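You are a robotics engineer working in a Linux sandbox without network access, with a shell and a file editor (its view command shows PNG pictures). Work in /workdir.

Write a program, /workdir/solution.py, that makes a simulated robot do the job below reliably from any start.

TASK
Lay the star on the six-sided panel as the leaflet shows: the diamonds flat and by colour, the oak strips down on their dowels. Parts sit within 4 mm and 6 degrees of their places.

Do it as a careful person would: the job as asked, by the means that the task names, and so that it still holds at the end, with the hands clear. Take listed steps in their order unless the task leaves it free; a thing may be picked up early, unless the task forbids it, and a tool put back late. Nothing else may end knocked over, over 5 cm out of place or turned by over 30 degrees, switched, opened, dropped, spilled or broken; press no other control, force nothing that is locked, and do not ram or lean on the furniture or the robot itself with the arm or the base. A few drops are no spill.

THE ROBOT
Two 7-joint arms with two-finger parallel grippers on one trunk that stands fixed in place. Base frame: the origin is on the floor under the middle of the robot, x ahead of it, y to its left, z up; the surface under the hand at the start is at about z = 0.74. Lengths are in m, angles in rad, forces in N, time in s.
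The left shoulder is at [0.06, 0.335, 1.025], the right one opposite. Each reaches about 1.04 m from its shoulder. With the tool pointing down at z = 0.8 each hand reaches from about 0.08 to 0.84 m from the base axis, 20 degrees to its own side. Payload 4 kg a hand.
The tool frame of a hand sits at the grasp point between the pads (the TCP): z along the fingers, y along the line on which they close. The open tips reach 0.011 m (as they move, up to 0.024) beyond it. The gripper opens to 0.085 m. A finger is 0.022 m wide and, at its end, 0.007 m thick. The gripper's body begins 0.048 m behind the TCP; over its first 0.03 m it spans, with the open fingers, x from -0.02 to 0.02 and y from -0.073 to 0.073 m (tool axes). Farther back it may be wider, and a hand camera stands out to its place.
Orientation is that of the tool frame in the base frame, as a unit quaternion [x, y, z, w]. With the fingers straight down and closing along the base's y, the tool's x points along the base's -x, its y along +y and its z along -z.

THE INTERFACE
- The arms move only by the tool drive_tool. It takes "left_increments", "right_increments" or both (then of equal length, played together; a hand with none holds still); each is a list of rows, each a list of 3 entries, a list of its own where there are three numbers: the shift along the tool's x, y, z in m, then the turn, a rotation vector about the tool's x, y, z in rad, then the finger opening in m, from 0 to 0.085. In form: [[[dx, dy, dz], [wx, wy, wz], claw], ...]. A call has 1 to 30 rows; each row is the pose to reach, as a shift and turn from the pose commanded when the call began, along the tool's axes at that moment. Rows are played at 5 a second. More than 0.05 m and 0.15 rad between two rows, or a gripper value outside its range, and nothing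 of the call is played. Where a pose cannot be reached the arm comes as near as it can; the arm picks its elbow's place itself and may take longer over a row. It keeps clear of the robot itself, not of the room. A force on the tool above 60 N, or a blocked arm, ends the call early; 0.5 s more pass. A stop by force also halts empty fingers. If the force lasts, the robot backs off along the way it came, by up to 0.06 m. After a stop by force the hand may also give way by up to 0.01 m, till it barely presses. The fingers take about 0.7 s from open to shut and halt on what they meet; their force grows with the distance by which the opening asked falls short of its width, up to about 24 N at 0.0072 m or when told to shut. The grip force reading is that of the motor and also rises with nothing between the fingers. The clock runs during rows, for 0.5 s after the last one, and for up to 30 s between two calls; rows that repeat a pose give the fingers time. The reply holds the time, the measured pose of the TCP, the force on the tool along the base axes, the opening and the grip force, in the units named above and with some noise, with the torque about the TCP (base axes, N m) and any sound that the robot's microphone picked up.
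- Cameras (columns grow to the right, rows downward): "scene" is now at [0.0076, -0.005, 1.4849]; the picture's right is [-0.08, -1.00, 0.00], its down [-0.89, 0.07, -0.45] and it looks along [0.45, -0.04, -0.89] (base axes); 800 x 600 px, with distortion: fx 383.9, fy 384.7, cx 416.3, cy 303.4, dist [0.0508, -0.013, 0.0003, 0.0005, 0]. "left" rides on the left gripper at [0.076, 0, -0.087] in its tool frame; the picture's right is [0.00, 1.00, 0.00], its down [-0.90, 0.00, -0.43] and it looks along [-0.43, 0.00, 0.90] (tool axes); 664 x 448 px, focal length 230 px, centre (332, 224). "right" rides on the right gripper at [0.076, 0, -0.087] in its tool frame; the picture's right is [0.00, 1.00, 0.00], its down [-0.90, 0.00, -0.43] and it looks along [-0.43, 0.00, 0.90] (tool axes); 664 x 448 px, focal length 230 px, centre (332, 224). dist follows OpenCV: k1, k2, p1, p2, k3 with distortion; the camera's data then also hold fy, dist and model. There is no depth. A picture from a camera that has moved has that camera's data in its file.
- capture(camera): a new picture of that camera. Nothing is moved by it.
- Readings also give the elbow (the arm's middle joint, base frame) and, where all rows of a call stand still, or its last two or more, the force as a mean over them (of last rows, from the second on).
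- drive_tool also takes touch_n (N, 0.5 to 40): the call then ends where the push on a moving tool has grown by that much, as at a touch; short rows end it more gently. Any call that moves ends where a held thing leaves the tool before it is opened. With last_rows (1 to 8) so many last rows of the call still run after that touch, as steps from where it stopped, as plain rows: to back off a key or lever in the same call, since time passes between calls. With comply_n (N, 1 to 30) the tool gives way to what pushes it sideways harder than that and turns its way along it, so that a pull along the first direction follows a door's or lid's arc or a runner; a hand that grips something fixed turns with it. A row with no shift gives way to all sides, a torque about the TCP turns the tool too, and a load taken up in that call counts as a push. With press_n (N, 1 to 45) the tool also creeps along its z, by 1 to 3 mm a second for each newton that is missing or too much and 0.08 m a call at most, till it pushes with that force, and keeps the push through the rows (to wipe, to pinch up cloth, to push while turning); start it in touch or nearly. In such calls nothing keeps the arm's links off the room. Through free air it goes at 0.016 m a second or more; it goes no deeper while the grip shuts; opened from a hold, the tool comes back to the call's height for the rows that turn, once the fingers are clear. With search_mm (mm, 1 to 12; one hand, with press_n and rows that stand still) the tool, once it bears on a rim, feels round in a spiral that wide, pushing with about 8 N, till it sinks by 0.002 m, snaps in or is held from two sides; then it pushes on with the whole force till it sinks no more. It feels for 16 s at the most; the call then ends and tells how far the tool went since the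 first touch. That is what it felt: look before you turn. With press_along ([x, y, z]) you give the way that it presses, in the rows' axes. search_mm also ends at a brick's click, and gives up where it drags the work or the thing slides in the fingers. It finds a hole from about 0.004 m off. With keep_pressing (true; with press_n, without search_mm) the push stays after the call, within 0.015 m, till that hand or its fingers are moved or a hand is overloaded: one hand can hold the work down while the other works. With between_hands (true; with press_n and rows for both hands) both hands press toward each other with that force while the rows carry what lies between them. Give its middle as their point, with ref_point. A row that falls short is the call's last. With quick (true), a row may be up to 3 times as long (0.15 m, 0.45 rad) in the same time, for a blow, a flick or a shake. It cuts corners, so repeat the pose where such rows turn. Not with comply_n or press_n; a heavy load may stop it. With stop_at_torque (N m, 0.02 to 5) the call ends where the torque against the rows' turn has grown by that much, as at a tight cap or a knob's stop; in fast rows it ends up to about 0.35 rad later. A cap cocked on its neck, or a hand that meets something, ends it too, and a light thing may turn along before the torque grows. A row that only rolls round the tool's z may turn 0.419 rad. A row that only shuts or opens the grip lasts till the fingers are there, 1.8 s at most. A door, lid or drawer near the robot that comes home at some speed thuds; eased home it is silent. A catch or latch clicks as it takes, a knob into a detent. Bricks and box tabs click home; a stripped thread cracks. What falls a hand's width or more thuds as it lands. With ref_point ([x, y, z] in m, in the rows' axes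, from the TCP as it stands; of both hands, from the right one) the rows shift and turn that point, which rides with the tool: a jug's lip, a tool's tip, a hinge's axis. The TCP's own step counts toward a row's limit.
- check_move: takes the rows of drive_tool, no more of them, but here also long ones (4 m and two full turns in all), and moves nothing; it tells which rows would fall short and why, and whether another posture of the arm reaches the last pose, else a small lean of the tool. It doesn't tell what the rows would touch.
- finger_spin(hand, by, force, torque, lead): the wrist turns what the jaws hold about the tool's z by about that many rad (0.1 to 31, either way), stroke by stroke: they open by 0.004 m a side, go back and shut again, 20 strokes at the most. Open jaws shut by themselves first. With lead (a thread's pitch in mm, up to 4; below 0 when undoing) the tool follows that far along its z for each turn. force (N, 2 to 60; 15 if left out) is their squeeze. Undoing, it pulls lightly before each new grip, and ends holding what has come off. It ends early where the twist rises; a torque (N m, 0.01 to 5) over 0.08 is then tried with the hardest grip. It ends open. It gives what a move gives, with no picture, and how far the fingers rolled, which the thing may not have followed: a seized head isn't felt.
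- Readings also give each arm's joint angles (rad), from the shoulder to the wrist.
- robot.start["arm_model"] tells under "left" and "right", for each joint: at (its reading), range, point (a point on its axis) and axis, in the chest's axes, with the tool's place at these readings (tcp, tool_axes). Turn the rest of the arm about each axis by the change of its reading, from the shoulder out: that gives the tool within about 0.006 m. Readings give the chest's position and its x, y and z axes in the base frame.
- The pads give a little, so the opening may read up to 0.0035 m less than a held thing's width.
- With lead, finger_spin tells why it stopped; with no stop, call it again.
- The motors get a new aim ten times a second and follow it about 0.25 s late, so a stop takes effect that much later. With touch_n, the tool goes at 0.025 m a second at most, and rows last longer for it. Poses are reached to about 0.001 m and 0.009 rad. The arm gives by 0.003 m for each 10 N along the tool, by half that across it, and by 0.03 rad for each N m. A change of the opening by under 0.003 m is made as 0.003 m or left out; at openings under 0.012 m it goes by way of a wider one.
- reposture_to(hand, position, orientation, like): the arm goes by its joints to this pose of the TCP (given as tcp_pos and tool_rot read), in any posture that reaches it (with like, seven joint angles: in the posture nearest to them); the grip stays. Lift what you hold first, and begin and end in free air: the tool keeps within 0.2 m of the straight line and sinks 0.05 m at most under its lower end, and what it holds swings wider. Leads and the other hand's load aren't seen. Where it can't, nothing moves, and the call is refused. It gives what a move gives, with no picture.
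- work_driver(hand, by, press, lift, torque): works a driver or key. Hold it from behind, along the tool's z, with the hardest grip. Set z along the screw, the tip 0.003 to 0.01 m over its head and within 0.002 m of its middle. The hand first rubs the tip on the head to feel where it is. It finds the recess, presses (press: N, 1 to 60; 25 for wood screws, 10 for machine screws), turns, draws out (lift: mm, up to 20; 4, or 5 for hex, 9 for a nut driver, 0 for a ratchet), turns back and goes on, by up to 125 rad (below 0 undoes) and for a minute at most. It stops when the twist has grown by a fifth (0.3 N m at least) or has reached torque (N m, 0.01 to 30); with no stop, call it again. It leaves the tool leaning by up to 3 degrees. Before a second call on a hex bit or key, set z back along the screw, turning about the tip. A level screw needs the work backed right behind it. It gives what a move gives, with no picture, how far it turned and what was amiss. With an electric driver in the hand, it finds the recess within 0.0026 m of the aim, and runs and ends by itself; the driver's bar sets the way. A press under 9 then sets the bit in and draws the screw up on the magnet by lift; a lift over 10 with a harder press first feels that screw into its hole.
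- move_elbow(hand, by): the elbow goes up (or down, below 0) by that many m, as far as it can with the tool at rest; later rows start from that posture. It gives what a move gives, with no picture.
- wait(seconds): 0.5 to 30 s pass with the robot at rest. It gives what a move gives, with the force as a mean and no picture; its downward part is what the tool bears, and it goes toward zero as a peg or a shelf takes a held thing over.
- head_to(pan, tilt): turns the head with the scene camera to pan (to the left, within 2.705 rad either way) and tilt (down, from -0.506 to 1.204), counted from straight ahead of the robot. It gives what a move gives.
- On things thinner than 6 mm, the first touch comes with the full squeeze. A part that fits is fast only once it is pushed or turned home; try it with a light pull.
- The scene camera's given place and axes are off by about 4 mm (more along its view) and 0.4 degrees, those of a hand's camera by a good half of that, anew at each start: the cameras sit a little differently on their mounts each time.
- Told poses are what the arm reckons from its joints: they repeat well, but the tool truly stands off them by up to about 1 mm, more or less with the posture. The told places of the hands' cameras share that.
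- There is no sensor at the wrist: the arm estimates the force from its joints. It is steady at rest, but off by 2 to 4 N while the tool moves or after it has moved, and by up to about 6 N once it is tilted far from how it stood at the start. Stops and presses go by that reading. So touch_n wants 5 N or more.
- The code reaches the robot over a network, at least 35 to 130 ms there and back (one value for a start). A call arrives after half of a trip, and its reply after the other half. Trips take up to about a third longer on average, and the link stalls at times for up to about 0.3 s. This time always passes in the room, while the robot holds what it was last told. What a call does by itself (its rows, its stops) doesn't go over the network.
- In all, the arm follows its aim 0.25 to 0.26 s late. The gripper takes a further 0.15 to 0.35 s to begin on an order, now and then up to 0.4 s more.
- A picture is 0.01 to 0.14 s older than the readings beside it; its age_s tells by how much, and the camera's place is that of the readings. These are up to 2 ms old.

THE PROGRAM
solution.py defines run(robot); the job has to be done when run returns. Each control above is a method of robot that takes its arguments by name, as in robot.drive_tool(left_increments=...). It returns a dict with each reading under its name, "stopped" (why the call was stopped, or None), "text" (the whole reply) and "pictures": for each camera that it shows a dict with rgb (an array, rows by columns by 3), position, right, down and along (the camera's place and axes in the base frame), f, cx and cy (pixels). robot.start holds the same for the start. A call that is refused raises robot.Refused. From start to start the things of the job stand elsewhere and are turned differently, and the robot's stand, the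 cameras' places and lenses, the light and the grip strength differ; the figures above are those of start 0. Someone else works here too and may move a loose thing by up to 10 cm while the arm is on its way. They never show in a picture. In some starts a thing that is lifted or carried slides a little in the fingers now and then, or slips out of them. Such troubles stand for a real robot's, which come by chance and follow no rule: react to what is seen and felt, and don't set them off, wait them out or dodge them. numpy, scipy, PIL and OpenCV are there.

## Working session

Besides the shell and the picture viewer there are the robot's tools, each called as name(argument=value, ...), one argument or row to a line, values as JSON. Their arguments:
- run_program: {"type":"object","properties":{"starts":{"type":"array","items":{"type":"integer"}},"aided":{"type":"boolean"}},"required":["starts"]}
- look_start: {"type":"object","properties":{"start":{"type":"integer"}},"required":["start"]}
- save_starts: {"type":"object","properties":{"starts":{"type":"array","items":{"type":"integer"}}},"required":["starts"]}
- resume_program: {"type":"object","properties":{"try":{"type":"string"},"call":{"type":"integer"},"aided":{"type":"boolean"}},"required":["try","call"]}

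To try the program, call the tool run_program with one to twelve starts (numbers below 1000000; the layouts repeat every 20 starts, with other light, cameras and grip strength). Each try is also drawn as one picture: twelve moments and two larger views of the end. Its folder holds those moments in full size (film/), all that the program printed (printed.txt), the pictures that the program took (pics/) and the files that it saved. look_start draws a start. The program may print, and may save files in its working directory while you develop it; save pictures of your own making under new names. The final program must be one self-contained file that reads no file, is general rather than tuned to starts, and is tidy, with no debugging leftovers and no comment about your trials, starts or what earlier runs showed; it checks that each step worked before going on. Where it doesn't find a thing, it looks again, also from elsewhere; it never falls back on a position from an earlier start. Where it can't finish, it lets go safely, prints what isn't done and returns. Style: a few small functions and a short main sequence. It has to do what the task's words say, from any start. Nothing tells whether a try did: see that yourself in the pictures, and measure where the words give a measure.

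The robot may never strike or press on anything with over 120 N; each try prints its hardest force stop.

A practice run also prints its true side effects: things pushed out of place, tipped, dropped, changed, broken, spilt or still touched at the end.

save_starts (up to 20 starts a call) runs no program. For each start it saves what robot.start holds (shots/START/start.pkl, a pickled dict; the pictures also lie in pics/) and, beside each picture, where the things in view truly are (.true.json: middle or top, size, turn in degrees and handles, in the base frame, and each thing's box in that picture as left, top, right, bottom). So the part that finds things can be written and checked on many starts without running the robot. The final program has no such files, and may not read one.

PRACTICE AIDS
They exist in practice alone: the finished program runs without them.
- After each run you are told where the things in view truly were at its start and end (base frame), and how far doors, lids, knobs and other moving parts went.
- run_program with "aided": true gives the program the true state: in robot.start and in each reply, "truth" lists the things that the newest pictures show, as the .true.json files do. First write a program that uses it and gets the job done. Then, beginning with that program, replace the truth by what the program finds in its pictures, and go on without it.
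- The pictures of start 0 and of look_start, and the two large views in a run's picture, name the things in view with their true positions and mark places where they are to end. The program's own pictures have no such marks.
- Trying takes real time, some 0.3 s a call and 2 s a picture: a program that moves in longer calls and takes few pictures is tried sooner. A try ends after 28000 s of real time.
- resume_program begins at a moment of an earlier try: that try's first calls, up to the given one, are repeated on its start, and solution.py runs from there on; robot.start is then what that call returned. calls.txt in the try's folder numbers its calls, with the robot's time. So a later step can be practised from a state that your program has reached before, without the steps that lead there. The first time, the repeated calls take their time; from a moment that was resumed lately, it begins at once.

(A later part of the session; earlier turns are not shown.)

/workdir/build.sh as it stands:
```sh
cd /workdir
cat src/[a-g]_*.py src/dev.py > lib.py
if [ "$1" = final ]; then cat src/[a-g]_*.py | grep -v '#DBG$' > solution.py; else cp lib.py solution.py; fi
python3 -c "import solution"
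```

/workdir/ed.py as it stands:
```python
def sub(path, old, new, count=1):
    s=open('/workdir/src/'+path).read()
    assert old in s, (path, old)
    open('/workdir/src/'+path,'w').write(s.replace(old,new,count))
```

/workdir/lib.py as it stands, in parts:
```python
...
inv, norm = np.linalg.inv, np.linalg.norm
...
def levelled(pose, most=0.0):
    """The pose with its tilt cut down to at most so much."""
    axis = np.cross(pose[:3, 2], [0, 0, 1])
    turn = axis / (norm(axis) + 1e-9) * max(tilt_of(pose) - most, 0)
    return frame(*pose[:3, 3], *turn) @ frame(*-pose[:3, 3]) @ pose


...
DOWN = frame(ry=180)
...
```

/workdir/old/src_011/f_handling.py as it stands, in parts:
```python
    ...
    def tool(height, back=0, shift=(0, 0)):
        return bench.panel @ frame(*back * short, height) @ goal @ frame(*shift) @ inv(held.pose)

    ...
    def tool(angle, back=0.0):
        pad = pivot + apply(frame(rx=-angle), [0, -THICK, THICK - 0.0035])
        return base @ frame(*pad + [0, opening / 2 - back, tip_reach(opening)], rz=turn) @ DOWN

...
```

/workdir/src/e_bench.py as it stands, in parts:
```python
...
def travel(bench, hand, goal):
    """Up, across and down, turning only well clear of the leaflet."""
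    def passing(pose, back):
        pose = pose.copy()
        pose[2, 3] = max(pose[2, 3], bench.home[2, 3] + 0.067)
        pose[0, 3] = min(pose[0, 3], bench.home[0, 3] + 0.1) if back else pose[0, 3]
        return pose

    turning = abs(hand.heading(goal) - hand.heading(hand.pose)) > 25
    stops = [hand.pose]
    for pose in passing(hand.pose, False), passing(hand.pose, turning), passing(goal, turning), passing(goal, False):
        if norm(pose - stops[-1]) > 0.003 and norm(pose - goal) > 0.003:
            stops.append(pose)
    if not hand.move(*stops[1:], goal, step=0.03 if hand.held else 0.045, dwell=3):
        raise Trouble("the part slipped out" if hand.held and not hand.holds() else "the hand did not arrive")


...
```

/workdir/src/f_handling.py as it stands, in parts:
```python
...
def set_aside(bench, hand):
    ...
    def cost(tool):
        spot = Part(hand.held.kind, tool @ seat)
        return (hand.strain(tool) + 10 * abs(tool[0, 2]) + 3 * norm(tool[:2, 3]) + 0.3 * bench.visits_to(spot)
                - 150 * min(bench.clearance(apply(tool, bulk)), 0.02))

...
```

```bash
cd /workdir; python3 - <<'E'
from ed import sub
sub('e_bench.py','''    """Up, across and down, turning only well clear of the leaflet."""
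    def passing(pose, back):
        pose = pose.copy()
        pose[2, 3] = max(pose[2, 3], bench.home[2, 3] + 0.067)
        pose[0, 3] = min(pose[0, 3], bench.home[0, 3] + 0.1) if back else pose[0, 3]
        return pose
''','''    """Up, across and down, turning only upright and well clear of the leaflet."""
    def passing(pose, back):
        pose = levelled(pose @ DOWN) @ DOWN if back else pose.copy()
        pose[2, 3] = max(pose[2, 3], bench.home[2, 3] + 0.067)
        pose[0, 3] = min(pose[0, 3], bench.home[0, 3] + 0.1) if back else pose[0, 3]
        return pose
''')
sub('f_handling.py','''3 * norm(tool[:2, 3]) + 0.3''','''3 * norm(tool[:2, 3] - [0.48, 0]) + 0.3''')
E
sh build.sh
```

```text
(no output)
```

run_program(
  starts=[6,3,12,14,17,5,1,7],
)

```text
start 6: the program ran to its end; ended at 978 s after 540 calls; force stops 0; side effects: none; picture: runs/020_start6/film.png
truly, at the start (base frame, m): oak edge strip middle [0.64, -0.279, 0.757], turned -55.0 degrees; oak edge strip middle [0.638, 0.04, 0.757], turned -94.0 degrees; oak edge strip middle [0.617, -0.433, 0.757], turned -90.0 degrees; oak edge strip middle [0.645, 0.289, 0.757], turned -118.0 degrees; oak edge strip middle [0.572, -0.363, 0.757], turned -90.0 degrees; oak edge strip middle [0.619, 0.156, 0.757], turned 24.0 degrees; teal diamond middle [0.49, -0.273, 0.757], turned -6.0 degrees; orange diamond middle [0.436, 0.231, 0.757], turned 104.0 degrees; blue diamond middle [0.509, 0.34, 0.757], turned -142.0 degrees; teal diamond middle [0.353, -0.463, 0.757], turned 79.0 degrees; orange diamond middle [0.362, 0.106, 0.757], turned 21.0 degrees; blue diamond middle [0.462, -0.365, 0.757], turned 16.0 degrees; cream diamond middle [0.341, -0.163, 0.757], turned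 84.0 degrees; cream diamond middle [0.342, -0.313, 0.757], turned 115.0 degrees; cream diamond middle [0.344, 0.291, 0.757], turned 5.0 degrees; cream diamond middle [0.497, 0.1, 0.757], turned 58.0 degrees
truly, at the end (base frame, m): oak edge strip middle [0.444, -0.157, 0.769], turned 151.0 degrees; oak edge strip middle [0.397, -0.078, 0.769], turned 90.0 degrees; oak edge strip middle [0.535, -0.157, 0.769], turned -150.0 degrees; oak edge strip middle [0.535, 0.001, 0.769], turned -30.0 degrees; oak edge strip middle [0.581, -0.077, 0.769], turned -90.0 degrees; oak edge strip middle [0.443, 0.001, 0.769], turned 30.0 degrees; teal diamond middle [0.447, -0.078, 0.769], turned 0.0 degrees; orange diamond middle [0.469, -0.115, 0.769], turned 60.0 degrees; blue diamond middle [0.468, -0.042, 0.769], turned -60.0 degrees; teal diamond middle [0.532, -0.077, 0.769], turned 0.0 degrees; orange diamond middle [0.511, -0.041, 0.769], turned 60.0 degrees; blue diamond middle [0.51, -0.113, 0.769], turned -60.0 degrees; cream diamond middle [0.552, -0.114, 0.769], turned 60.0 degrees; cream diamond middle [0.551, -0.041, 0.769], turned 120.0 degrees; cream diamond middle [0.489, -0.006, 0.769], turned 0.0 degrees; cream diamond middle [0.427, -0.115, 0.769], turned 121.0 degrees
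56  0.15  0.25  0.07 -0.1 ]
  view 120 left 947.1
  view 121 left 948.9
  hold [-0.05 -0.44  0.12 -0.01 -0.09  0.19] z 24.8 [68.9  32.49 55.27 69.21 58.05 43.22 20.22] 0.0161   shows oak [(71, 0.9)] 62 0.98
  panel [488.9  -77.35 760.5    0.15  -0.03   0.35] 582 0.7
  down [0. 0.] [ 0.02 -0.07 -7.49  0.11 -0.01  0.13] entry 11.0 0.012
  pressed -0.05
  view 122 left 971.0
  view 123 left 973.0
  panel [489.26 -77.36 760.27   0.09  -0.02   0.49] 821 0.57
  placed 0 oak [ 1.54  0.01  0.3   2.21  0.04 -0.33] [1.71 0.66]   shows oak [(65, 0.91), (69, 0.82)] 124 1.0
  placed 1 oak [ 1.49 -0.16  0.89  1.21 -0.23 -0.52] [1.75 1.28]   shows oak [(64, 0.92), (68, 0.84)] 119 1.0
  placed 2 oak [-0.16  0.23 -0.36  1.86  0.73  0.24] [0.8  1.23]   shows oak [(55, 0.89), (62, 0.73)] 124 0.89
  placed 3 cream [ 0.16 -0.49  0.15  0.66 -0.02 -0.71] [1.1  0.42]   shows cream [(71, 0.94), (73, 0.85)] 120 1.0
  placed 4 cream [-0.25 -0.18 -0.1   0.35  0.05 -0.22] [0.45 0.24]   shows cream [(74, 0.9), (60, 0.95)] 120 1.0
  placed 5 teal [ 0.53  0.9   1.03  0.95 -0.56 -0.92] [1.8  1.42]   shows teal [(72, 0.85), (60, 0.81)] 120 1.0
  placed 6 orange [ 1.41 -0.38  0.55  0.41 -0.97 -0.28] [1.69 1.24]   shows orange [(73, 0.88), (69, 0.83)] 120 1.0
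  placed 7 blue [-1.37  0.53  1.88  0.09 -1.07 -1.03] [2.01 2.65]   shows blue [(92, 0.78), (60, 0.85)] 120 1.0
  placed 8 cream [-0.25 -0.16  0.25  0.14  0.29 -0.26] [0.44 0.46]   shows cream [(73, 0.89), (73, 0.87)] 120 1.0
  placed 9 cream [ 0.15 -0.39 -0.09  0.45  1.05 -0.06] [0.57 0.84]   shows cream [(73, 0.88), (72, 0.87)] 120 1.0
  placed 10 blue [ 0.11 -0.31  0.41 -1.37 -0.98 -1.07] [1.27 1.12]   shows blue [(71, 0.84), (70, 0.8)] 120 1.0
  placed 11 orange [0.58 0.9  0.26 0.1  0.12 0.44] [1.35 0.34]   shows orange [(60, 0.84), (66, 0.78)] 120 1.0
  placed 12 teal [ 0.5  -0.62  0.08 -1.69 -0.23 -0.36] [1.24 0.78]   shows teal [(60, 0.7), (71, 0.9)] 120 1.0
  placed 13 cream [-0.82  0.18  0.13 -0.66  0.02 -0.98] [1.26 0.4 ]   shows cream [(71, 0.89), (72, 0.87)] 120 1.0
  placed 14 cream [-0.06 -0.11  0.29  0.11 -0.02 -0.03] [0.16 0.34]   shows cream [(60, 0.98), (74, 0.86)] 120 1.0
  placed 15 oak [ 0.26  0.87 -0.82  2.52 -0.75 -0.59] [1.87 1.8 ]   shows oak [(71, 0.83), (62, 0.9)] 121 1.0
  placed 16 oak [-0.34  0.15  0.72  2.23 -0.15  0.28] [0.81 1.19]   shows oak [(49, 0.68), (56, 0.78)] 124 0.96
  placed 17 oak [ 0.46  1.05 -0.5   1.02 -0.2  -0.37] [1.65 0.81]   shows oak [(78, 0.87), (68, 0.76)] 124 0.99
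The star is laid.

start 3: the program ran to its end; ended at 1053 s after 585 calls; force stops 0; side effects: none; picture: runs/020_start3/film.png
truly, at the start (base frame, m): oak edge strip middle [0.666, -0.046, 0.757], turned -93.0 degrees; oak edge strip middle [0.667, 0.287, 0.757], turned -90.0 degrees; oak edge strip middle [0.717, -0.274, 0.754], turned 41.0 degrees; oak edge strip middle [0.716, 0.475, 0.748], turned 100.0 degrees; oak edge strip middle [0.622, -0.213, 0.757], turned -90.0 degrees; oak edge strip middle [0.622, 0.357, 0.757], turned -90.0 degrees; teal diamond middle [0.543, -0.141, 0.757], turned 6.0 degrees; orange diamond middle [0.423, 0.388, 0.757], turned -65.0 degrees; blue diamond middle [0.553, 0.51, 0.755], turned 20.0 degrees; teal diamond middle [0.415, -0.335, 0.757], turned -89.0 degrees; orange diamond middle [0.435, 0.267, 0.757], turned -4.0 degrees; blue diamond middle [0.54, -0.218, 0.757], turned 3.0 degrees; cream diamond middle [0.366, -0.087, 0.756], turned 113.0 degrees; cream diamond middle [0.401, -0.202, 0.757], turned 34.0 degrees; cream diamond middle [0.361, 0.496, 0.754], turned 61.0 degrees; cream diamond middle [0.54, 0.267, 0.757], turned 5.0 degrees
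truly, at the end (base frame, m): oak edge strip middle [0.446, 0.073, 0.769], turned 90.0 degrees; oak edge strip middle [0.584, -0.007, 0.769], turned -150.0 degrees; oak edge strip middle [0.492, -0.007, 0.769], turned 150.0 degrees; oak edge strip middle [0.492, 0.152, 0.769], turned 30.0 degrees; oak edge strip middle [0.63, 0.073, 0.769], turned -90.0 degrees; oak edge strip middle [0.584, 0.152, 0.769], turned -30.0 degrees; teal diamond middle [0.497, 0.073, 0.769], turned 0.0 degrees; orange diamond middle [0.56, 0.109, 0.769], turned -119.0 degrees; blue diamond middle [0.519, 0.108, 0.769], turned 120.0 degrees; teal diamond middle [0.581, 0.073, 0.769], turned 0.0 degrees; orange diamond middle [0.518, 0.036, 0.769], turned 60.0 degrees; blue diamond middle [0.56, 0.038, 0.769], turned -61.0 degrees; cream diamond middle [0.538, 0.145, 0.769], turned -180.0 degrees; cream diamond middle [0.601, 0.037, 0.769], turned 60.0 degrees; cream diamond middle [0.601, 0.109, 0.769], turned 120.0 degrees; cream diamond middle [0.476, 0.109, 0.769], turned 61.0 degrees
.15  0.09]
  view 132 right 1019.2
  view 133 right 1020.9
  hold [-0.24 -0.15 -0.05  0.01 -0.01 -0.13] z 24.8 [57.29 25.79 27.22 57.16 47.65 45.52 16.84] 0.016   shows oak [(64, 0.83)] 62 1.0
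  panel [538.44  72.82 762.81   0.03  -0.07   0.06] 619 0.81
  down [0. 0.] [-0.19 -0.36 -7.23 -0.06 -0.3   0.26] entry 11.0 0.012
  pressed -0.61
  view 134 right 1042.9
  view 135 right 1044.9
  panel [538.87  72.87 762.81   0.04  -0.     0.12] 822 0.69
  placed 0 oak [ 0.33  0.36 -0.36  1.28 -0.33 -0.4 ] [1.03 0.81]   shows oak [(67, 0.93), (62, 0.91)] 124 0.82
  placed 1 oak [ 0.39  0.67 -0.49  1.62 -0.38 -0.42] [1.4  1.02]   shows oak [(66, 0.93), (76, 0.87)] 124 1.0
  placed 2 oak [ 1.46  0.02  0.39  1.56  0.11 -0.09] [1.52 0.73]   shows oak [(72, 0.9), (82, 0.82)] 124 0.53
  placed 3 cream [-0.33 -0.55 -0.04  1.03  0.26 -0.49] [1.08 0.46]   shows cream [(73, 0.95), (60, 0.94)] 120 1.0
  placed 4 cream [-0.11 -0.54 -0.05  0.66  0.18 -0.25] [0.81 0.32]   shows cream [(69, 0.93), (60, 0.98)] 120 0.97
  placed 5 teal [ 1.12  0.78  0.36  0.65  0.07 -0.41] [1.61 0.63]   shows teal [(72, 0.85), (60, 0.93)] 120 1.0
  placed 6 orange [ 0.95 -1.28  0.59 -1.65  0.35 -0.09] [1.81 1.28]   shows orange [(88, 0.76), (64, 0.9)] 120 1.0
  placed 7 blue [ 0.02  1.8   0.52  1.73 -0.15 -1.01] [2.76 1.24]   shows blue [(106, 0.89), (70, 0.81)] 120 1.0
  placed 8 cream [ 0.01 -0.42 -0.08  0.25  0.59 -0.05] [0.49 0.5 ]   shows cream [(66, 0.85), (69, 0.95)] 120 1.0
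  placed 9 cream [ 0.63 -0.07 -0.17  0.27 -0.12  0.27] [0.76 0.28]   shows cream [(60, 0.94), (66, 0.94)] 120 0.73
  placed 10 blue [-2.21 -0.67  1.54  0.15 -2.44 -0.1 ] [2.7  3.29]   shows blue [(64, 0.9), (65, 0.82)] 120 1.0
  placed 11 orange [ 0.34  1.1   1.58 -1.06 -1.32  0.34] [1.51 2.52]   shows orange [(60, 0.91), (69, 0.9)] 120 1.0
  placed 12 teal [ 0.53 -0.1   0.1  -0.37 -0.22  0.02] [0.58 0.26]   shows teal [(76, 0.91), (77, 0.83)] 120 1.0
  placed 13 cream [-0.63  0.62  0.07 -0.27 -0.26  0.45] [1.19 0.26]   shows cream [(64, 0.96), (67, 0.87)] 120 1.0
  placed 14 cream [-0.09  0.55 -0.2   0.39  0.08 -0.25] [0.79 0.36]   shows cream [(60, 0.99), (71, 0.91)] 120 1.0
  placed 15 oak [ 0.32 -1.65  2.53  1.27  0.24 -0.06] [1.93 2.95]   shows oak [(60, 0.82), (60, 0.89)] 103 1.0
  placed 16 oak [ 0.36  0.7  -1.3   1.16 -0.93  0.02] [0.99 2.25]   shows oak [(62, 0.96), (65, 0.78)] 124 0.89
  placed 17 oak [ 0.7   0.81 -0.72  0.63  0.32  0.02] [1.12 1.07]   shows oak [(77, 0.9), (69, 0.85)] 124 1.0
The star is laid.

start 12: the program ran to its end; ended at 1205 s after 641 calls; force stops 0; side effects: none; picture: runs/020_start12/film.png
truly, at the start (base frame, m): oak edge strip middle [0.709, -0.145, 0.754], turned -100.0 degrees; oak edge strip middle [0.679, 0.196, 0.757], turned -3.0 degrees; oak edge strip middle [0.667, -0.333, 0.757], turned -90.0 degrees; oak edge strip middle [0.692, 0.394, 0.757], turned -57.0 degrees; oak edge strip middle [0.622, -0.263, 0.757], turned -90.0 degrees; oak edge strip middle [0.622, 0.307, 0.757], turned -90.0 degrees; teal diamond middle [0.592, -0.138, 0.757], turned 167.0 degrees; orange diamond middle [0.393, 0.322, 0.757], turned -122.0 degrees; blue diamond middle [0.55, 0.463, 0.755], turned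 -131.0 degrees; teal diamond middle [0.445, -0.406, 0.757], turned 87.0 degrees; orange diamond middle [0.38, 0.216, 0.757], turned 47.0 degrees; blue diamond middle [0.518, -0.286, 0.757], turned 6.0 degrees; cream diamond middle [0.378, -0.176, 0.757], turned -37.0 degrees; cream diamond middle [0.405, -0.295, 0.757], turned 150.0 degrees; cream diamond middle [0.388, 0.462, 0.754], turned -11.0 degrees; cream diamond middle [0.521, 0.201, 0.757], turned 179.0 degrees
truly, at the end (base frame, m): oak edge strip middle [0.447, 0.022, 0.769], turned 91.0 degrees; oak edge strip middle [0.492, 0.102, 0.769], turned 30.0 degrees; oak edge strip middle [0.584, -0.056, 0.769], turned -150.0 degrees; oak edge strip middle [0.492, -0.057, 0.769], turned 150.0 degrees; oak edge strip middle [0.63, 0.023, 0.769], turned -90.0 degrees; oak edge strip middle [0.584, 0.102, 0.769], turned -30.0 degrees; teal diamond middle [0.496, 0.023, 0.769], turned -180.0 degrees; orange diamond middle [0.56, 0.059, 0.769], turned -120.0 degrees; blue diamond middle [0.518, 0.058, 0.769], turned -60.0 degrees; teal diamond middle [0.581, 0.024, 0.769], turned 0.0 degrees; orange diamond middle [0.518, -0.014, 0.769], turned 61.0 degrees; blue diamond middle [0.56, -0.012, 0.769], turned -60.0 degrees; cream diamond middle [0.601, -0.013, 0.769], turned -120.0 degrees; cream diamond middle [0.601, 0.06, 0.769], turned 120.0 degrees; cream diamond middle [0.538, 0.094, 0.769], turned 0.0 degrees; cream diamond middle [0.539, -0.05, 0.769], turned -179.0 degrees
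.    0.03]
  view 149 right 1172.4
  view 150 right 1174.4
  hold [-0.08  0.21 -0.6  -0.02  0.06  0.3 ] z 25.3 [77.09 26.32 32.53 75.07 66.4  48.94 14.69] 0.016   shows oak [(70, 0.8)] 62 0.29
  panel [537.69  22.46 760.44  -0.02   0.03   0.32] 595 0.75
  down [0. 0.] [ 0.56  0.38 -7.69 -0.38  0.07 -0.03] entry 11.0 0.012
  pressed 0.3
  view 151 right 1197.5
  view 152 right 1199.5
  panel [537.65  23.07 760.76  -0.15   0.06   0.21] 824 0.59
  placed 0 oak [ 0.79  1.09 -1.35  1.6   0.75  0.28] [1.72 2.19]   shows oak [(66, 0.94), (77, 0.76)] 124 1.0
  placed 1 oak [ 0.06 -0.36 -0.08  1.21  0.33  0.63] [1.16 0.52]   shows oak [(53, 0.72), (55, 0.61)] 124 1.0
  placed 2 oak [-1.29  0.75 -0.32  1.62 -0.39 -0.33] [1.79 0.87]   shows oak [(67, 0.85), (67, 0.88)] 124 0.87
  placed 3 cream [-0.65 -0.88 -1.11  0.47 -0.15 -0.11] [1.23 1.3 ]   shows cream [(61, 0.88), (53, 0.95)] 120 1.0
  placed 4 cream [-0.34 -1.12 -0.84 -0.62 -0.02 -0.38] [1.51 1.1 ]   shows cream [(71, 0.83), (73, 0.85)] 120 1.0
  placed 5 teal [ 1.09  0.48 -0.68  0.81  0.74  0.42] [1.41 1.2 ]   shows teal [(67, 0.92), (66, 0.88)] 120 1.0
  placed 6 orange [ 0.22 -1.7  -0.26 -0.69 -0.14 -0.41] [2.1  0.55]   shows orange [(70, 0.86), (60, 0.88)] 120 1.0
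  placed 7 blue [-1.29  0.95 -0.19  0.29 -1.09  0.36] [1.86 0.97]   shows blue [(55, 0.86), (60, 0.54)] 120 1.0
  placed 8 cream [ 0.1   0.84 -0.07 -0.16 -0.22  0.01] [0.87 0.23]   shows cream [(69, 0.89), (70, 0.85)] 120 1.0
  placed 9 cream [ 1.15 -0.57 -0.18  0.62  1.    0.23] [1.54 0.89]   shows cream [(61, 0.87), (62, 0.9)] 120 1.0
  placed 10 blue [-1.9  -0.29  1.33  0.85 -1.44  0.51] [2.36 2.36]   shows blue [(91, 0.87), (62, 0.54)] 120 1.0
  placed 11 orange [-1.19  0.63 -0.65  1.02 -0.05  1.13] [1.98 1.07]   shows orange [(70, 0.78), (68, 0.82)] 120 1.0
  placed 12 teal [ 0.09 -0.    0.01 -0.36 -0.11  0.03] [0.13 0.16]   shows teal [(74, 0.77), (70, 0.87)] 120 1.0
  placed 13 cream [ 0.18  0.54 -0.24 -0.54 -0.35  0.16] [0.75 0.49]   shows cream [(60, 0.93), (70, 0.91)] 120 1.0
  placed 14 cream [ 0.12  0.19 -1.2   0.46 -0.17  0.06] [0.33 1.39]   shows cream [(70, 0.89), (68, 0.98)] 120 1.0
  placed 15 oak [-0.01  0.32 -0.64  0.59  0.33  0.08] [0.49 1.  ]   shows oak [(64, 0.87), (53, 0.92)] 122 0.99
  placed 16 oak [ 1.22  0.57 -0.54  0.13  0.28  0.7 ] [1.77 0.8 ]   shows oak [(67, 0.81), (66, 0.81)] 124 0.82
  placed 17 oak [-0.47  0.93 -1.77  1.19  0.09  0.41] [1.59 2.01]   shows oak [(77, 0.88), (65, 0.72)] 124 0.93
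The star is laid.

start 14: the program ran to its end; ended at 1310 s after 699 calls; force stops 0; side effects: none; picture: runs/020_start14/film.png
truly, at the start (base frame, m): oak edge strip middle [0.753, -0.12, 0.757], turned 132.0 degrees; oak edge strip middle [0.765, 0.261, 0.755], turned -1.0 degrees; oak edge strip middle [0.757, -0.333, 0.755], turned -98.0 degrees; oak edge strip middle [0.738, 0.432, 0.757], turned 170.0 degrees; oak edge strip middle [0.672, -0.263, 0.757], turned -90.0 degrees; oak edge strip middle [0.672, 0.307, 0.757], turned -90.0 degrees; teal diamond middle [0.59, -0.173, 0.757], turned -6.0 degrees; orange diamond middle [0.485, 0.312, 0.757], turned 1.0 degrees; blue diamond middle [0.586, 0.437, 0.757], turned -115.0 degrees; teal diamond middle [0.476, -0.415, 0.756], turned 72.0 degrees; orange diamond middle [0.485, 0.217, 0.757], turned -4.0 degrees; blue diamond middle [0.56, -0.27, 0.757], turned 70.0 degrees; cream diamond middle [0.485, -0.173, 0.757], turned -3.0 degrees; cream diamond middle [0.453, -0.268, 0.757], turned -161.0 degrees; cream diamond middle [0.461, 0.425, 0.757], turned 82.0 degrees; cream diamond middle [0.59, 0.217, 0.757], turned 5.0 degrees
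truly, at the end (base frame, m): oak edge strip middle [0.543, -0.056, 0.769], turned 150.0 degrees; oak edge strip middle [0.635, -0.057, 0.769], turned -150.0 degrees; oak edge strip middle [0.497, 0.023, 0.769], turned 90.0 degrees; oak edge strip middle [0.543, 0.102, 0.769], turned 30.0 degrees; oak edge strip middle [0.68, 0.023, 0.769], turned -90.0 degrees; oak edge strip middle [0.635, 0.102, 0.769], turned -30.0 degrees; teal diamond middle [0.631, 0.022, 0.769], turned 0.0 degrees; orange diamond middle [0.611, 0.058, 0.769], turned -120.0 degrees; blue diamond middle [0.57, 0.059, 0.769], turned -60.0 degrees; teal diamond middle [0.549, 0.023, 0.769], turned 0.0 degrees; orange diamond middle [0.569, -0.013, 0.769], turned 60.0 degrees; blue diamond middle [0.61, -0.013, 0.769], turned 120.0 degrees; cream diamond middle [0.59, -0.049, 0.769], turned 0.0 degrees; cream diamond middle [0.652, 0.059, 0.769], turned 120.0 degrees; cream diamond middle [0.527, -0.013, 0.769], turned 120.0 degrees; cream diamond middle [0.526, 0.059, 0.769], turned 60.0 degrees
24  0.08]
  view 166 right 1278.8
  view 167 right 1280.5
  hold [-0.13 -0.01  0.19 -0.03  0.06 -0.29] z 24.5 [63.96 23.05 34.61 63.7  57.14 54.34 20.27] 0.0159   shows oak [(59, 0.89)] 62 0.32
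  panel [588.96  23.44 761.05  -0.01  -0.07   0.1 ] 620 0.84
  down [0. 0.] [-0.15 -0.03 -7.91 -0.2  -0.1  -0.1 ] entry 11.0 0.012
  pressed -0.04
  view 168 right 1302.8
  view 169 right 1304.8
  panel [589.39  23.46 761.36  -0.01  -0.03   0.19] 838 0.68
  placed 0 oak [-0.25 -0.16  0.45  0.88 -0.07 -0.2 ] [0.54 0.64]   shows oak [(67, 0.93), (74, 0.92)] 124 1.0
  placed 1 oak [-0.33 -0.41  1.43  1.16  0.57  0.04] [0.66 2.16]   shows oak [(69, 0.88), (60, 0.94)] 124 0.97
  placed 2 oak [-0.57 -0.02  0.44  1.51  0.03 -0.35] [0.8  0.68]   shows oak [(61, 0.93), (72, 0.9)] 117 0.87
  placed 3 cream [-0.4  -0.29  0.61  1.   -0.61 -0.19] [0.75 1.04]   shows cream [(75, 0.87), (60, 0.88)] 120 1.0
  placed 4 cream [-0.44 -0.49  0.2   1.21 -0.05 -0.51] [1.12 0.7 ]   shows cream [(71, 0.95), (72, 0.88)] 120 1.0
  placed 5 teal [ 0.53 -0.89  1.1  -1.93 -0.87 -0.48] [1.62 1.9 ]   shows teal [(72, 0.86), (91, 0.82)] 120 1.0
  placed 6 orange [ 0.27 -1.62  0.44  0.14 -0.24 -0.32] [1.88 0.61]   shows orange [(94, 0.92), (60, 0.91)] 120 1.0
  placed 7 blue [-0.03  0.32  1.19 -0.71 -1.4   0.24] [0.64 2.19]   shows blue [(72, 0.83), (70, 0.81)] 120 1.0
  placed 8 cream [-0.69 -0.03  0.39  0.63  0.19 -0.38] [0.87 0.64]   shows cream [(74, 0.93), (72, 0.86)] 120 1.0
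  placed 9 cream [ 0.6   0.25  0.05  1.07  1.03 -0.4 ] [0.92 0.79]   shows cream [(68, 0.92), (72, 0.92)] 120 1.0
  placed 10 blue [-0.8  -1.8   1.15  0.08 -0.24 -0.24] [2.15 1.32]   shows blue [(60, 0.9), (69, 0.87)] 120 1.0
  placed 11 orange [ 0.21  0.65  1.24 -0.18 -0.53 -0.46] [1.01 1.62]   shows orange [(72, 0.84), (65, 0.85)] 120 1.0
  placed 12 teal [-1.17  0.22  2.7   1.36 -0.83 -0.23] [1.38 3.29]   shows teal [(91, 0.94), (70, 0.75)] 120 1.0
  placed 13 cream [ 0.2   0.18  0.5   0.14  0.18 -0.12] [0.33 0.63]   shows cream [(60, 0.97), (74, 0.89)] 120 1.0
  placed 14 cream [ 0.07  0.64  0.48  0.85  0.26 -0.05] [0.8  0.83]   shows cream [(70, 0.93), (70, 0.89)] 120 1.0
  placed 15 oak [-0.09  0.14 -0.38 -0.78 -0.35 -0.19] [0.45 0.84]   shows oak [(75, 0.88), (68, 0.9)] 124 1.0
  placed 16 oak [ 0.24 -1.36  1.74  2.05 -0.82 -0.33] [2.   2.84]   shows oak [(65, 0.87), (60, 0.9)] 118 0.84
  placed 17 oak [ 0.48  0.43  0.05  0.89 -0.23 -0.84] [1.52 0.4 ]   shows oak [(80, 0.86), (65, 0.91)] 124 0.71
The star is laid.

start 17: the program ran to its end; ended at 1224 s after 626 calls; force stops 0; side effects: none; picture: runs/020_start17/film.png
truly, at the start (base frame, m): oak edge strip middle [0.668, -0.264, 0.757], turned 92.0 degrees; oak edge strip middle [0.722, 0.068, 0.748], turned 93.0 degrees; oak edge strip middle [0.667, -0.433, 0.757], turned -90.0 degrees; oak edge strip middle [0.676, 0.239, 0.757], turned -89.0 degrees; oak edge strip middle [0.622, -0.363, 0.757], turned -90.0 degrees; oak edge strip middle [0.622, 0.207, 0.757], turned -90.0 degrees; teal diamond middle [0.541, -0.257, 0.757], turned 65.0 degrees; orange diamond middle [0.435, 0.212, 0.757], turned 1.0 degrees; blue diamond middle [0.538, 0.293, 0.757], turned -11.0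 degrees; teal diamond middle [0.435, -0.463, 0.757], turned 2.0 degrees; orange diamond middle [0.43, 0.14, 0.757], turned -9.0 degrees; blue diamond middle [0.54, -0.368, 0.757], turned 3.0 degrees; cream diamond middle [0.4, -0.259, 0.757], turned -37.0 degrees; cream diamond middle [0.435, -0.368, 0.757], turned 4.0 degrees; cream diamond middle [0.435, 0.307, 0.757], turned -2.0 degrees; cream diamond middle [0.54, 0.117, 0.757], turned 5.0 degrees
truly, at the end (base frame, m): oak edge strip middle [0.493, -0.158, 0.769], turned 150.0 degrees; oak edge strip middle [0.446, -0.078, 0.769], turned 90.0 degrees; oak edge strip middle [0.584, -0.157, 0.769], turned -150.0 degrees; oak edge strip middle [0.492, 0.001, 0.769], turned 30.0 degrees; oak edge strip middle [0.63, -0.078, 0.769], turned -90.0 degrees; oak edge strip middle [0.584, 0.001, 0.769], turned -30.0 degrees; teal diamond middle [0.498, -0.078, 0.769], turned 0.0 degrees; orange diamond middle [0.518, -0.115, 0.769], turned 60.0 degrees; blue diamond middle [0.56, -0.115, 0.769], turned -60.0 degrees; teal diamond middle [0.58, -0.078, 0.769], turned -1.0 degrees; orange diamond middle [0.56, -0.042, 0.769], turned 60.0 degrees; blue diamond middle [0.518, -0.042, 0.769], turned -60.0 degrees; cream diamond middle [0.601, -0.042, 0.769], turned -60.0 degrees; cream diamond middle [0.601, -0.115, 0.769], turned 60.0 degrees; cream diamond middle [0.539, -0.006, 0.769], turned 0.0 degrees; cream diamond middle [0.476, -0.043, 0.769], turned 60.0 degrees
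0.12  0.23  0.04]
  view 148 left 1192.8
  view 149 left 1194.6
  hold [-0.16 -0.52  0.53 -0.04 -0.02  0.17] z 25.0 [73.75 29.92 25.27 72.89 63.21 49.06 11.95] 0.016   shows oak [(68, 0.84)] 62 1.0
  panel [538.42 -79.01 761.28   0.02  -0.    -0.15] 617 0.79
  down [0. 0.] [ 0.27 -0.02 -6.48 -0.04 -0.06 -0.14] entry 11.0 0.012
  pressed -0.38
  view 150 left 1216.9
  view 151 left 1218.9
  panel [538.69 -78.96 761.22   0.11   0.04  -0.15] 835 0.63
  placed 0 oak [ 0.36  0.13 -0.06  1.26  0.06  0.18] [0.59 0.29]   shows oak [(65, 0.9), (74, 0.78)] 124 1.0
  placed 1 oak [ 0.65  0.33  0.08  1.16  0.08 -0.16] [0.93 0.32]   shows oak [(63, 0.94), (73, 0.86)] 118 1.0
  placed 2 oak [-0.41  0.23 -0.72  1.7   0.1   0.12] [0.73 1.04]   shows oak [(57, 0.92), (53, 0.92)] 124 1.0
  placed 3 cream [ 0.67 -0.64 -0.35  0.76 -0.14 -0.52] [1.29 0.66]   shows cream [(70, 0.94), (73, 0.88)] 120 1.0
  placed 4 cream [ 0.32 -0.5  -0.23  0.31  0.19 -0.09] [0.7  0.37]   shows cream [(75, 0.93), (60, 0.97)] 120 1.0
  placed 5 teal [ 0.36  0.91  0.82  0.53 -0.93 -0.61] [1.5  1.48]   shows teal [(72, 0.93), (91, 0.88)] 120 1.0
  placed 6 orange [ 1.29 -0.44  0.3  -0.2  -0.47 -0.33] [1.57 0.64]   shows orange [(73, 0.9), (68, 0.87)] 120 1.0
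  placed 7 blue [ 1.67  0.76 -0.01 -0.3   0.11 -0.28] [1.98 0.13]   shows blue [(74, 0.88), (60, 0.96)] 120 1.0
  placed 8 cream [-0.78 -0.47 -0.5  -0.2   0.33 -0.17] [1.03 0.74]   shows cream [(67, 0.92), (72, 0.89)] 120 1.0
  placed 9 cream [ 0.91 -0.02 -0.23  0.53  0.46  0.2 ] [1.06 0.56]   shows cream [(71, 0.93), (67, 0.93)] 120 1.0
  placed 10 blue [-0.23 -0.99  0.6  -0.67 -1.49  0.24] [1.26 1.67]   shows blue [(72, 0.75), (63, 0.78)] 120 1.0
  placed 11 orange [-1.13  0.58  0.52  0.27 -0.14  0.58] [1.52 0.63]   shows orange [(60, 0.79), (74, 0.8)] 120 1.0
  placed 12 teal [-0.8  -0.63  0.68 -1.55  0.4   0.02] [1.21 1.31]   shows teal [(60, 0.92), (70, 0.81)] 120 1.0
  placed 13 cream [-0.27  0.46 -0.38 -0.21 -0.36 -0.26] [0.75 0.64]   shows cream [(70, 0.87), (70, 0.88)] 120 1.0
  placed 14 cream [-0.52  0.69  0.06 -0.01 -0.26 -0.72] [1.33 0.25]   shows cream [(60, 0.99), (63, 0.98)] 120 1.0
  placed 15 oak [ 1.25 -0.41  0.39  2.52  0.34  0.68] [1.93 1.07]   shows oak [(66, 0.79), (60, 0.88)] 121 1.0
  placed 16 oak [-0.36  0.14 -0.34 -0.35 -0.15  0.07] [0.47 0.55]   shows oak [(66, 0.89), (61, 0.89)] 124 0.98
  placed 17 oak [ 0.08  0.72 -0.59 -0.19  0.24  0.12] [0.88 0.85]   shows oak [(75, 0.94), (66, 0.96)] 124 1.0
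The star is laid.

start 5: the program ran to its end; ended at 993 s after 564 calls; force stops 0; side effects: none; picture: runs/020_start5/film.png
truly, at the start (base frame, m): oak edge strip middle [0.667, -0.134, 0.748], turned 89.0 degrees; oak edge strip middle [0.669, 0.291, 0.748], turned 97.0 degrees; oak edge strip middle [0.662, -0.286, 0.755], turned -162.0 degrees; oak edge strip middle [0.628, 0.451, 0.757], turned 178.0 degrees; oak edge strip middle [0.572, -0.213, 0.757], turned -90.0 degrees; oak edge strip middle [0.572, 0.357, 0.757], turned -90.0 degrees; teal diamond middle [0.49, -0.123, 0.757], turned -6.0 degrees; orange diamond middle [0.385, 0.362, 0.757], turned 1.0 degrees; blue diamond middle [0.49, 0.457, 0.757], turned -5.0 degrees; teal diamond middle [0.379, -0.348, 0.757], turned 33.0 degrees; orange diamond middle [0.385, 0.267, 0.757], turned -4.0 degrees; blue diamond middle [0.49, -0.218, 0.757], turned 3.0 degrees; cream diamond middle [0.338, -0.117, 0.757], turned 85.0 degrees; cream diamond middle [0.353, -0.251, 0.757], turned 156.0 degrees; cream diamond middle [0.385, 0.457, 0.757], turned -2.0 degrees; cream diamond middle [0.49, 0.267, 0.757], turned 5.0 degrees
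truly, at the end (base frame, m): oak edge strip middle [0.444, -0.007, 0.769], turned 150.0 degrees; oak edge strip middle [0.398, 0.073, 0.769], turned 90.0 degrees; oak edge strip middle [0.535, -0.007, 0.769], turned -150.0 degrees; oak edge strip middle [0.444, 0.152, 0.769], turned 29.0 degrees; oak edge strip middle [0.581, 0.073, 0.769], turned -90.0 degrees; oak edge strip middle [0.536, 0.152, 0.769], turned -30.0 degrees; teal diamond middle [0.448, 0.073, 0.769], turned 0.0 degrees; orange diamond middle [0.511, 0.108, 0.769], turned 60.0 degrees; blue diamond middle [0.511, 0.036, 0.769], turned -60.0 degrees; teal diamond middle [0.532, 0.072, 0.769], turned 0.0 degrees; orange diamond middle [0.469, 0.036, 0.769], turned 60.0 degrees; blue diamond middle [0.469, 0.11, 0.769], turned -60.0 degrees; cream diamond middle [0.552, 0.037, 0.769], turned 60.0 degrees; cream diamond middle [0.552, 0.109, 0.769], turned 120.0 degrees; cream diamond middle [0.491, 0.145, 0.769], turned 0.0 degrees; cream diamond middle [0.427, 0.037, 0.769], turned -60.0 degrees
 -0.11 -0.23  0.05]
  view 128 left 963.4
  view 129 left 965.0
  hold [-0.14  0.11 -0.55  0.03 -0.01 -0.39] z 24.5 [66.56 22.55 21.28 66.13 56.58 57.12  8.64] 0.0159   shows oak [(63, 0.82)] 62 1.0
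  panel [489.86  72.78 761.08   0.05   0.02  -0.33] 607 0.74
  down [0. 0.] [ 0.68  0.59 -8.07  0.04 -0.05  0.09] entry 11.1 0.012
  pressed -0.61
  view 130 left 986.5
  view 131 left 988.4
  panel [490.72  72.97 761.11   0.06   0.06  -0.31] 849 0.58
  placed 0 oak [-0.74  0.6  -1.29  2.04 -0.3   0.2 ] [1.3  1.84]   shows oak [(65, 0.91), (76, 0.76)] 124 1.0
  placed 1 oak [ 0.22  0.46 -0.13  0.94 -0.25 -0.11] [0.76 0.47]   shows oak [(62, 0.91), (71, 0.89)] 118 1.0
  placed 2 oak [-0.26 -0.55  1.05  1.3   0.42  0.31] [1.08 1.66]   shows oak [(59, 0.78), (55, 0.67)] 124 1.0
  placed 3 cream [ 1.   -0.75 -1.   -0.07 -0.34  0.15] [1.36 1.24]   shows cream [(69, 0.94), (72, 0.9)] 120 1.0
  placed 4 cream [ 0.56 -0.08 -0.66 -0.25  0.03  0.4 ] [0.73 0.76]   shows cream [(68, 0.95), (60, 0.98)] 120 1.0
  placed 5 teal [ 0.4   0.52  0.92  2.11 -0.47  0.31] [1.13 1.79]   shows teal [(71, 0.86), (60, 0.71)] 120 1.0
  placed 6 orange [ 0.03 -0.62 -0.76 -1.21 -0.48 -0.53] [1.16 1.26]   shows orange [(71, 0.87), (69, 0.84)] 120 1.0
  placed 7 blue [ 1.   -0.08 -0.59  0.3  -0.48  0.97] [1.46 0.93]   shows blue [(68, 0.81), (60, 0.8)] 120 1.0
  placed 8 cream [-0.16 -0.72 -0.86 -0.85  1.02  0.13] [0.98 1.59]   shows cream [(73, 0.86), (72, 0.86)] 120 1.0
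  placed 9 cream [ 0.5  -0.16 -1.14 -0.08 -0.02  0.41] [0.69 1.17]   shows cream [(72, 0.89), (71, 0.91)] 120 1.0
  placed 10 blue [ 0.98 -0.71 -0.77  0.48 -0.53  0.94] [1.71 1.15]   shows blue [(66, 0.78), (59, 0.89)] 120 1.0
  placed 11 orange [ 0.43  0.51  0.51 -1.38 -0.86  0.58] [1.16 1.12]   shows orange [(91, 0.88), (65, 0.77)] 120 1.0
  placed 12 teal [ 0.53  0.02 -0.03 -0.28 -0.64  0.91] [0.99 0.49]   shows teal [(69, 0.8), (70, 0.81)] 120 1.0
  placed 13 cream [-0.06 -0.3  -1.3  -0.74  0.21 -0.15] [0.52 1.61]   shows cream [(70, 0.92), (70, 0.94)] 120 1.0
  placed 14 cream [ 0.1  -0.48 -1.51 -0.37 -0.01  0.51] [0.9  1.66]   shows cream [(60, 0.94), (74, 0.87)] 120 1.0
  placed 15 oak [-0.64  1.62 -1.84  1.63 -0.13 -0.37] [2.28 2.17]   shows oak [(68, 0.77), (62, 0.76)] 119 1.0
  placed 16 oak [ 0.02  0.99 -2.31 -0.41 -0.11  0.45] [1.5  2.47]   shows oak [(70, 0.87), (62, 0.92)] 124 0.95
  placed 17 oak [-0.38  1.53 -1.64 -0.61 -0.14  0.03] [1.7  1.86]   shows oak [(78, 0.88), (67, 0.93)] 124 0.96
The star is laid.

start 1: the program ran to its end; ended at 980 s after 554 calls; force stops 0; side effects: none; picture: runs/020_start1/film.png
truly, at the start (base frame, m): oak edge strip middle [0.758, -0.186, 0.756], turned -178.0 degrees; oak edge strip middle [0.737, 0.303, 0.757], turned 50.0 degrees; oak edge strip middle [0.717, -0.283, 0.757], turned -90.0 degrees; oak edge strip middle [0.76, 0.455, 0.755], turned -112.0 degrees; oak edge strip middle [0.672, -0.213, 0.757], turned -90.0 degrees; oak edge strip middle [0.672, 0.357, 0.757], turned -90.0 degrees; teal diamond middle [0.601, -0.141, 0.757], turned 8.0 degrees; orange diamond middle [0.459, 0.372, 0.757], turned 10.0 degrees; blue diamond middle [0.648, 0.472, 0.757], turned 42.0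 degrees; teal diamond middle [0.473, -0.337, 0.757], turned -169.0 degrees; orange diamond middle [0.485, 0.267, 0.757], turned -4.0 degrees; blue diamond middle [0.59, -0.218, 0.757], turned 3.0 degrees; cream diamond middle [0.485, -0.123, 0.757], turned -3.0 degrees; cream diamond middle [0.444, -0.224, 0.757], turned 166.0 degrees; cream diamond middle [0.504, 0.459, 0.757], turned -10.0 degrees; cream diamond middle [0.62, 0.255, 0.757], turned -82.0 degrees
truly, at the end (base frame, m): oak edge strip middle [0.497, 0.073, 0.769], turned 90.0 degrees; oak edge strip middle [0.634, 0.152, 0.769], turned -30.0 degrees; oak edge strip middle [0.543, -0.007, 0.769], turned 151.0 degrees; oak edge strip middle [0.542, 0.153, 0.769], turned 30.0 degrees; oak edge strip middle [0.634, -0.006, 0.769], turned -150.0 degrees; oak edge strip middle [0.68, 0.074, 0.769], turned -90.0 degrees; teal diamond middle [0.547, 0.073, 0.769], turned 0.0 degrees; orange diamond middle [0.61, 0.11, 0.769], turned 60.0 degrees; blue diamond middle [0.568, 0.109, 0.769], turned 120.0 degrees; teal diamond middle [0.631, 0.074, 0.769], turned -180.0 degrees; orange diamond middle [0.568, 0.037, 0.769], turned 60.0 degrees; blue diamond middle [0.61, 0.037, 0.769], turned -60.0 degrees; cream diamond middle [0.589, 0.145, 0.769], turned 0.0 degrees; cream diamond middle [0.651, 0.037, 0.769], turned -119.0 degrees; cream diamond middle [0.651, 0.11, 0.769], turned -60.0 degrees; cream diamond middle [0.527, 0.036, 0.769], turned -59.0 degrees
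(70, 0.83)] 62 0.31
  panel [588.4   72.41 760.47   0.08   0.1    0.18] 621 0.76
  down [0. 0.] [ 0.36 -0.03 -7.51 -0.23  0.13 -0.15] entry 11.0 0.012
  pressed -0.04
   SHORT right 972.1 [496.9   72.7  832.5   -0.13  -0.25 -89.59] [-0.41  0.48 -8.1   0.08  0.24  0.08] [-0.5  0.9 -1.3] [ 0.8   0.87  0.12  1.22 -0.1   1.06  0.9 ] 0.0 FELL SHORT
  view 126 right 973.7
  view 127 right 975.7
  panel [588.47  73.19 761.08  -0.05   0.1    0.13] 846 0.66
  placed 0 oak [-0.22  0.3  -0.32  1.49  0.03 -0.28] [0.81 0.56]   shows oak [(66, 0.94), (75, 0.88)] 124 0.97
  placed 1 oak [ 0.51  0.15 -0.44  0.63  0.36 -0.27] [0.71 0.83]   shows oak [(62, 0.84), (57, 0.86)] 124 1.0
  placed 2 oak [-0.65  0.39 -0.33  1.67 -0.02 -0.12] [0.98 0.58]   shows oak [(63, 0.93), (73, 0.87)] 121 0.88
  placed 3 cream [-0.61 -0.5  -0.32  1.05 -0.43  0.03] [0.94 0.76]   shows cream [(69, 0.93), (60, 0.93)] 120 1.0
  placed 4 cream [-0.44 -0.73 -0.73  0.4  -0.18  0.18] [1.02 0.9 ]   shows cream [(71, 0.92), (72, 0.92)] 120 1.0
  placed 5 teal [ 1.77 -0.09  0.48 -1.12 -0.53  0.13] [1.91 0.94]   shows teal [(71, 0.92), (62, 0.86)] 120 1.0
  placed 6 orange [ 0.48 -1.4   0.42 -0.63  0.34 -0.52] [1.91 0.68]   shows orange [(71, 0.82), (60, 0.89)] 120 1.0
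  placed 7 blue [ 0.77 -0.29  0.91 -1.19 -1.75  0.03] [1.14 2.16]   shows blue [(72, 0.82), (67, 0.73)] 120 1.0
  placed 8 cream [-0.5   0.47  0.15  0.32 -0.03  0.06] [0.75 0.29]   shows cream [(72, 0.92), (70, 0.93)] 120 1.0
  placed 9 cream [ 0.04 -0.87 -0.57  0.76  0.45  0.08] [1.05 0.89]   shows cream [(74, 0.93), (74, 0.87)] 120 1.0
  placed 10 blue [ 0.43 -0.44  0.5   0.51 -0.29  0.36] [0.86 0.71]   shows blue [(60, 0.92), (71, 0.88)] 120 1.0
  placed 11 orange [ 0.62  0.86  0.67 -0.21 -1.11 -0.38] [1.35 1.46]   shows orange [(68, 0.85), (66, 0.86)] 120 1.0
  placed 12 teal [-0.68  1.33  1.33  1.34 -1.25 -0.11] [1.68 2.22]   shows teal [(91, 0.87), (68, 0.84)] 120 1.0
  placed 13 cream [ 0.14  0.82  0.33 -0.24 -0.02  0.13] [0.95 0.43]   shows cream [(60, 0.97), (71, 0.94)] 120 1.0
  placed 14 cream [ 1.1  -0.2  -0.32  0.71  0.29  0.18] [1.25 0.61]   shows cream [(68, 0.93), (65, 0.98)] 120 1.0
  placed 15 oak [ 0.03 -0.02  0.14 -0.37 -0.27 -0.44] [0.52 0.41]   shows oak [(70, 0.89), (63, 0.97)] 124 1.0
  placed 16 oak [1.16 0.3  0.14 1.35 0.2  0.5 ] [1.51 0.52]   shows oak [(67, 0.9), (66, 0.88)] 122 0.87
  placed 17 oak [-0.18  0.53 -0.71  1.22 -0.4   0.05] [0.76 1.21]   shows oak [(75, 0.92), (65, 0.74)] 124 0.89
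The star is laid.

start 7: the program ran to its end; ended at 961 s after 556 calls; force stops 0; side effects: none; picture: runs/020_start7/film.png
truly, at the start (base frame, m): oak edge strip middle [0.743, -0.219, 0.757], turned 127.0 degrees; oak edge strip middle [0.717, 0.137, 0.757], turned -90.0 degrees; oak edge strip middle [0.717, -0.433, 0.757], turned -90.0 degrees; oak edge strip middle [0.717, 0.277, 0.757], turned -90.0 degrees; oak edge strip middle [0.672, -0.363, 0.757], turned -90.0 degrees; oak edge strip middle [0.672, 0.207, 0.757], turned -90.0 degrees; teal diamond middle [0.602, -0.288, 0.757], turned 105.0 degrees; orange diamond middle [0.446, 0.221, 0.757], turned -51.0 degrees; blue diamond middle [0.616, 0.295, 0.757], turned -78.0 degrees; teal diamond middle [0.536, -0.511, 0.756], turned 64.0 degrees; orange diamond middle [0.412, 0.056, 0.755], turned -76.0 degrees; blue diamond middle [0.576, -0.398, 0.757], turned 82.0 degrees; cream diamond middle [0.505, -0.258, 0.757], turned -109.0 degrees; cream diamond middle [0.429, -0.366, 0.757], turned 139.0 degrees; cream diamond middle [0.485, 0.307, 0.757], turned -2.0 degrees; cream diamond middle [0.59, 0.117, 0.757], turned 5.0 degrees
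truly, at the end (base frame, m): oak edge strip middle [0.542, -0.158, 0.769], turned 150.0 degrees; oak edge strip middle [0.497, -0.079, 0.769], turned 90.0 degrees; oak edge strip middle [0.634, -0.158, 0.769], turned -150.0 degrees; oak edge strip middle [0.542, 0.001, 0.769], turned 30.0 degrees; oak edge strip middle [0.68, -0.078, 0.769], turned -90.0 degrees; oak edge strip middle [0.634, 0.001, 0.769], turned -30.0 degrees; teal diamond middle [0.631, -0.077, 0.769], turned 180.0 degrees; orange diamond middle [0.61, -0.042, 0.769], turned -120.0 degrees; blue diamond middle [0.569, -0.042, 0.769], turned -60.0 degrees; teal diamond middle [0.548, -0.078, 0.769], turned 0.0 degrees; orange diamond middle [0.567, -0.114, 0.769], turned -120.0 degrees; blue diamond middle [0.609, -0.113, 0.769], turned 120.0 degrees; cream diamond middle [0.651, -0.113, 0.769], turned -120.0 degrees; cream diamond middle [0.651, -0.042, 0.769], turned 120.0 degrees; cream diamond middle [0.588, -0.006, 0.769], turned 0.0 degrees; cream diamond middle [0.527, -0.042, 0.769], turned 60.0 degrees
2  0.    0.    0.28]
  view 124 left 931.3
  view 125 left 932.9
  hold [ 0.18 -0.42 -0.78 -0.02 -0.09 -0.06] z 24.8 [67.63 17.22 28.13 69.29 57.38 33.83 -1.3 ] 0.0161   shows oak [(71, 0.9)] 62 1.0
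  panel [587.27 -78.74 760.65  -0.02  -0.02  -0.15] 587 0.69
  down [0. 0.] [ 0.73 -0.26 -8.57 -0.44  0.13  0.12] entry 11.1 0.012
  pressed 0.28
  view 126 left 954.0
  view 127 left 955.9
  panel [587.48 -79.33 760.91   0.05   0.12  -0.26] 831 0.6
  placed 0 oak [-0.94  0.82 -1.38  1.5  -0.31 -0.03] [1.39 1.85]   shows oak [(66, 0.96), (76, 0.86)] 124 1.0
  placed 1 oak [ 0.62  0.69 -0.37  1.15  0.41  0.65] [1.57 0.86]   shows oak [(64, 0.86), (74, 0.84)] 121 1.0
  placed 2 oak [-1.14 -0.61  0.37  1.75  0.29  0.08] [1.45 0.9 ]   shows oak [(54, 0.67), (52, 0.64)] 124 0.98
  placed 3 cream [ 0.66 -1.2  -1.06  0.75  0.02 -0.11] [1.53 1.37]   shows cream [(55, 0.96), (59, 0.86)] 120 1.0
  placed 4 cream [ 1.11 -0.03 -0.63 -0.13 -0.06  0.18] [1.2  0.68]   shows cream [(66, 0.92), (60, 0.95)] 120 0.98
  placed 5 teal [ 1.25  1.33  0.04  1.47 -0.07 -0.23] [2.11 0.64]   shows teal [(73, 0.81), (60, 0.88)] 120 1.0
  placed 6 orange [ 0.92 -0.81 -0.83 -0.56  0.05 -0.34] [1.45 1.06]   shows orange [(68, 0.88), (60, 0.84)] 120 1.0
  placed 7 blue [-1.06  0.91  1.66  0.47  0.34 -0.3 ] [1.62 1.9 ]   shows blue [(71, 0.78), (60, 0.68)] 120 1.0
  placed 8 cream [ 0.3  -0.71 -0.75 -0.47  0.49  0.41] [1.1  1.11]   shows cream [(74, 0.87), (72, 0.84)] 120 1.0
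  placed 9 cream [ 0.91  0.74 -0.15 -0.22  0.5   0.58] [1.53 0.5 ]   shows cream [(67, 0.83), (66, 0.9)] 120 0.94
  placed 10 blue [-0.24 -0.88 -0.73 -0.53 -0.79  0.4 ] [1.24 1.29]   shows blue [(71, 0.81), (58, 0.78)] 120 1.0
  placed 11 orange [-0.85 -0.06 -0.71  0.24 -0.25  0.03] [0.9  0.89]   shows orange [(60, 0.95), (77, 0.84)] 120 1.0
  placed 12 teal [-1.42 -0.41 -0.25  0.12 -0.66  0.12] [1.62 0.71]   shows teal [(91, 0.85), (69, 0.81)] 120 1.0
  placed 13 cream [-0.75  0.73 -0.42 -0.78 -0.4   0.38] [1.38 0.74]   shows cream [(64, 0.84), (59, 0.91)] 120 1.0
  placed 14 cream [-0.57 -0.2  -0.61 -0.31 -0.36 -0.09] [0.67 0.87]   shows cream [(60, 0.95), (67, 0.93)] 120 1.0
  placed 15 oak [-0.36  1.65 -1.61  1.3   0.27  0.09] [1.96 2.01]   shows oak [(73, 0.8), (64, 0.76)] 121 1.0
  placed 16 oak [-0.36  0.66 -1.4   0.04 -0.41  0.05] [0.82 1.8 ]   shows oak [(66, 0.82), (59, 0.88)] 124 0.89
  placed 17 oak [-0.11  0.77 -1.1   0.81  0.51  0.79] [1.7  1.64]   shows oak [(75, 0.88), (65, 0.9)] 124 1.0
The star is laid.
```

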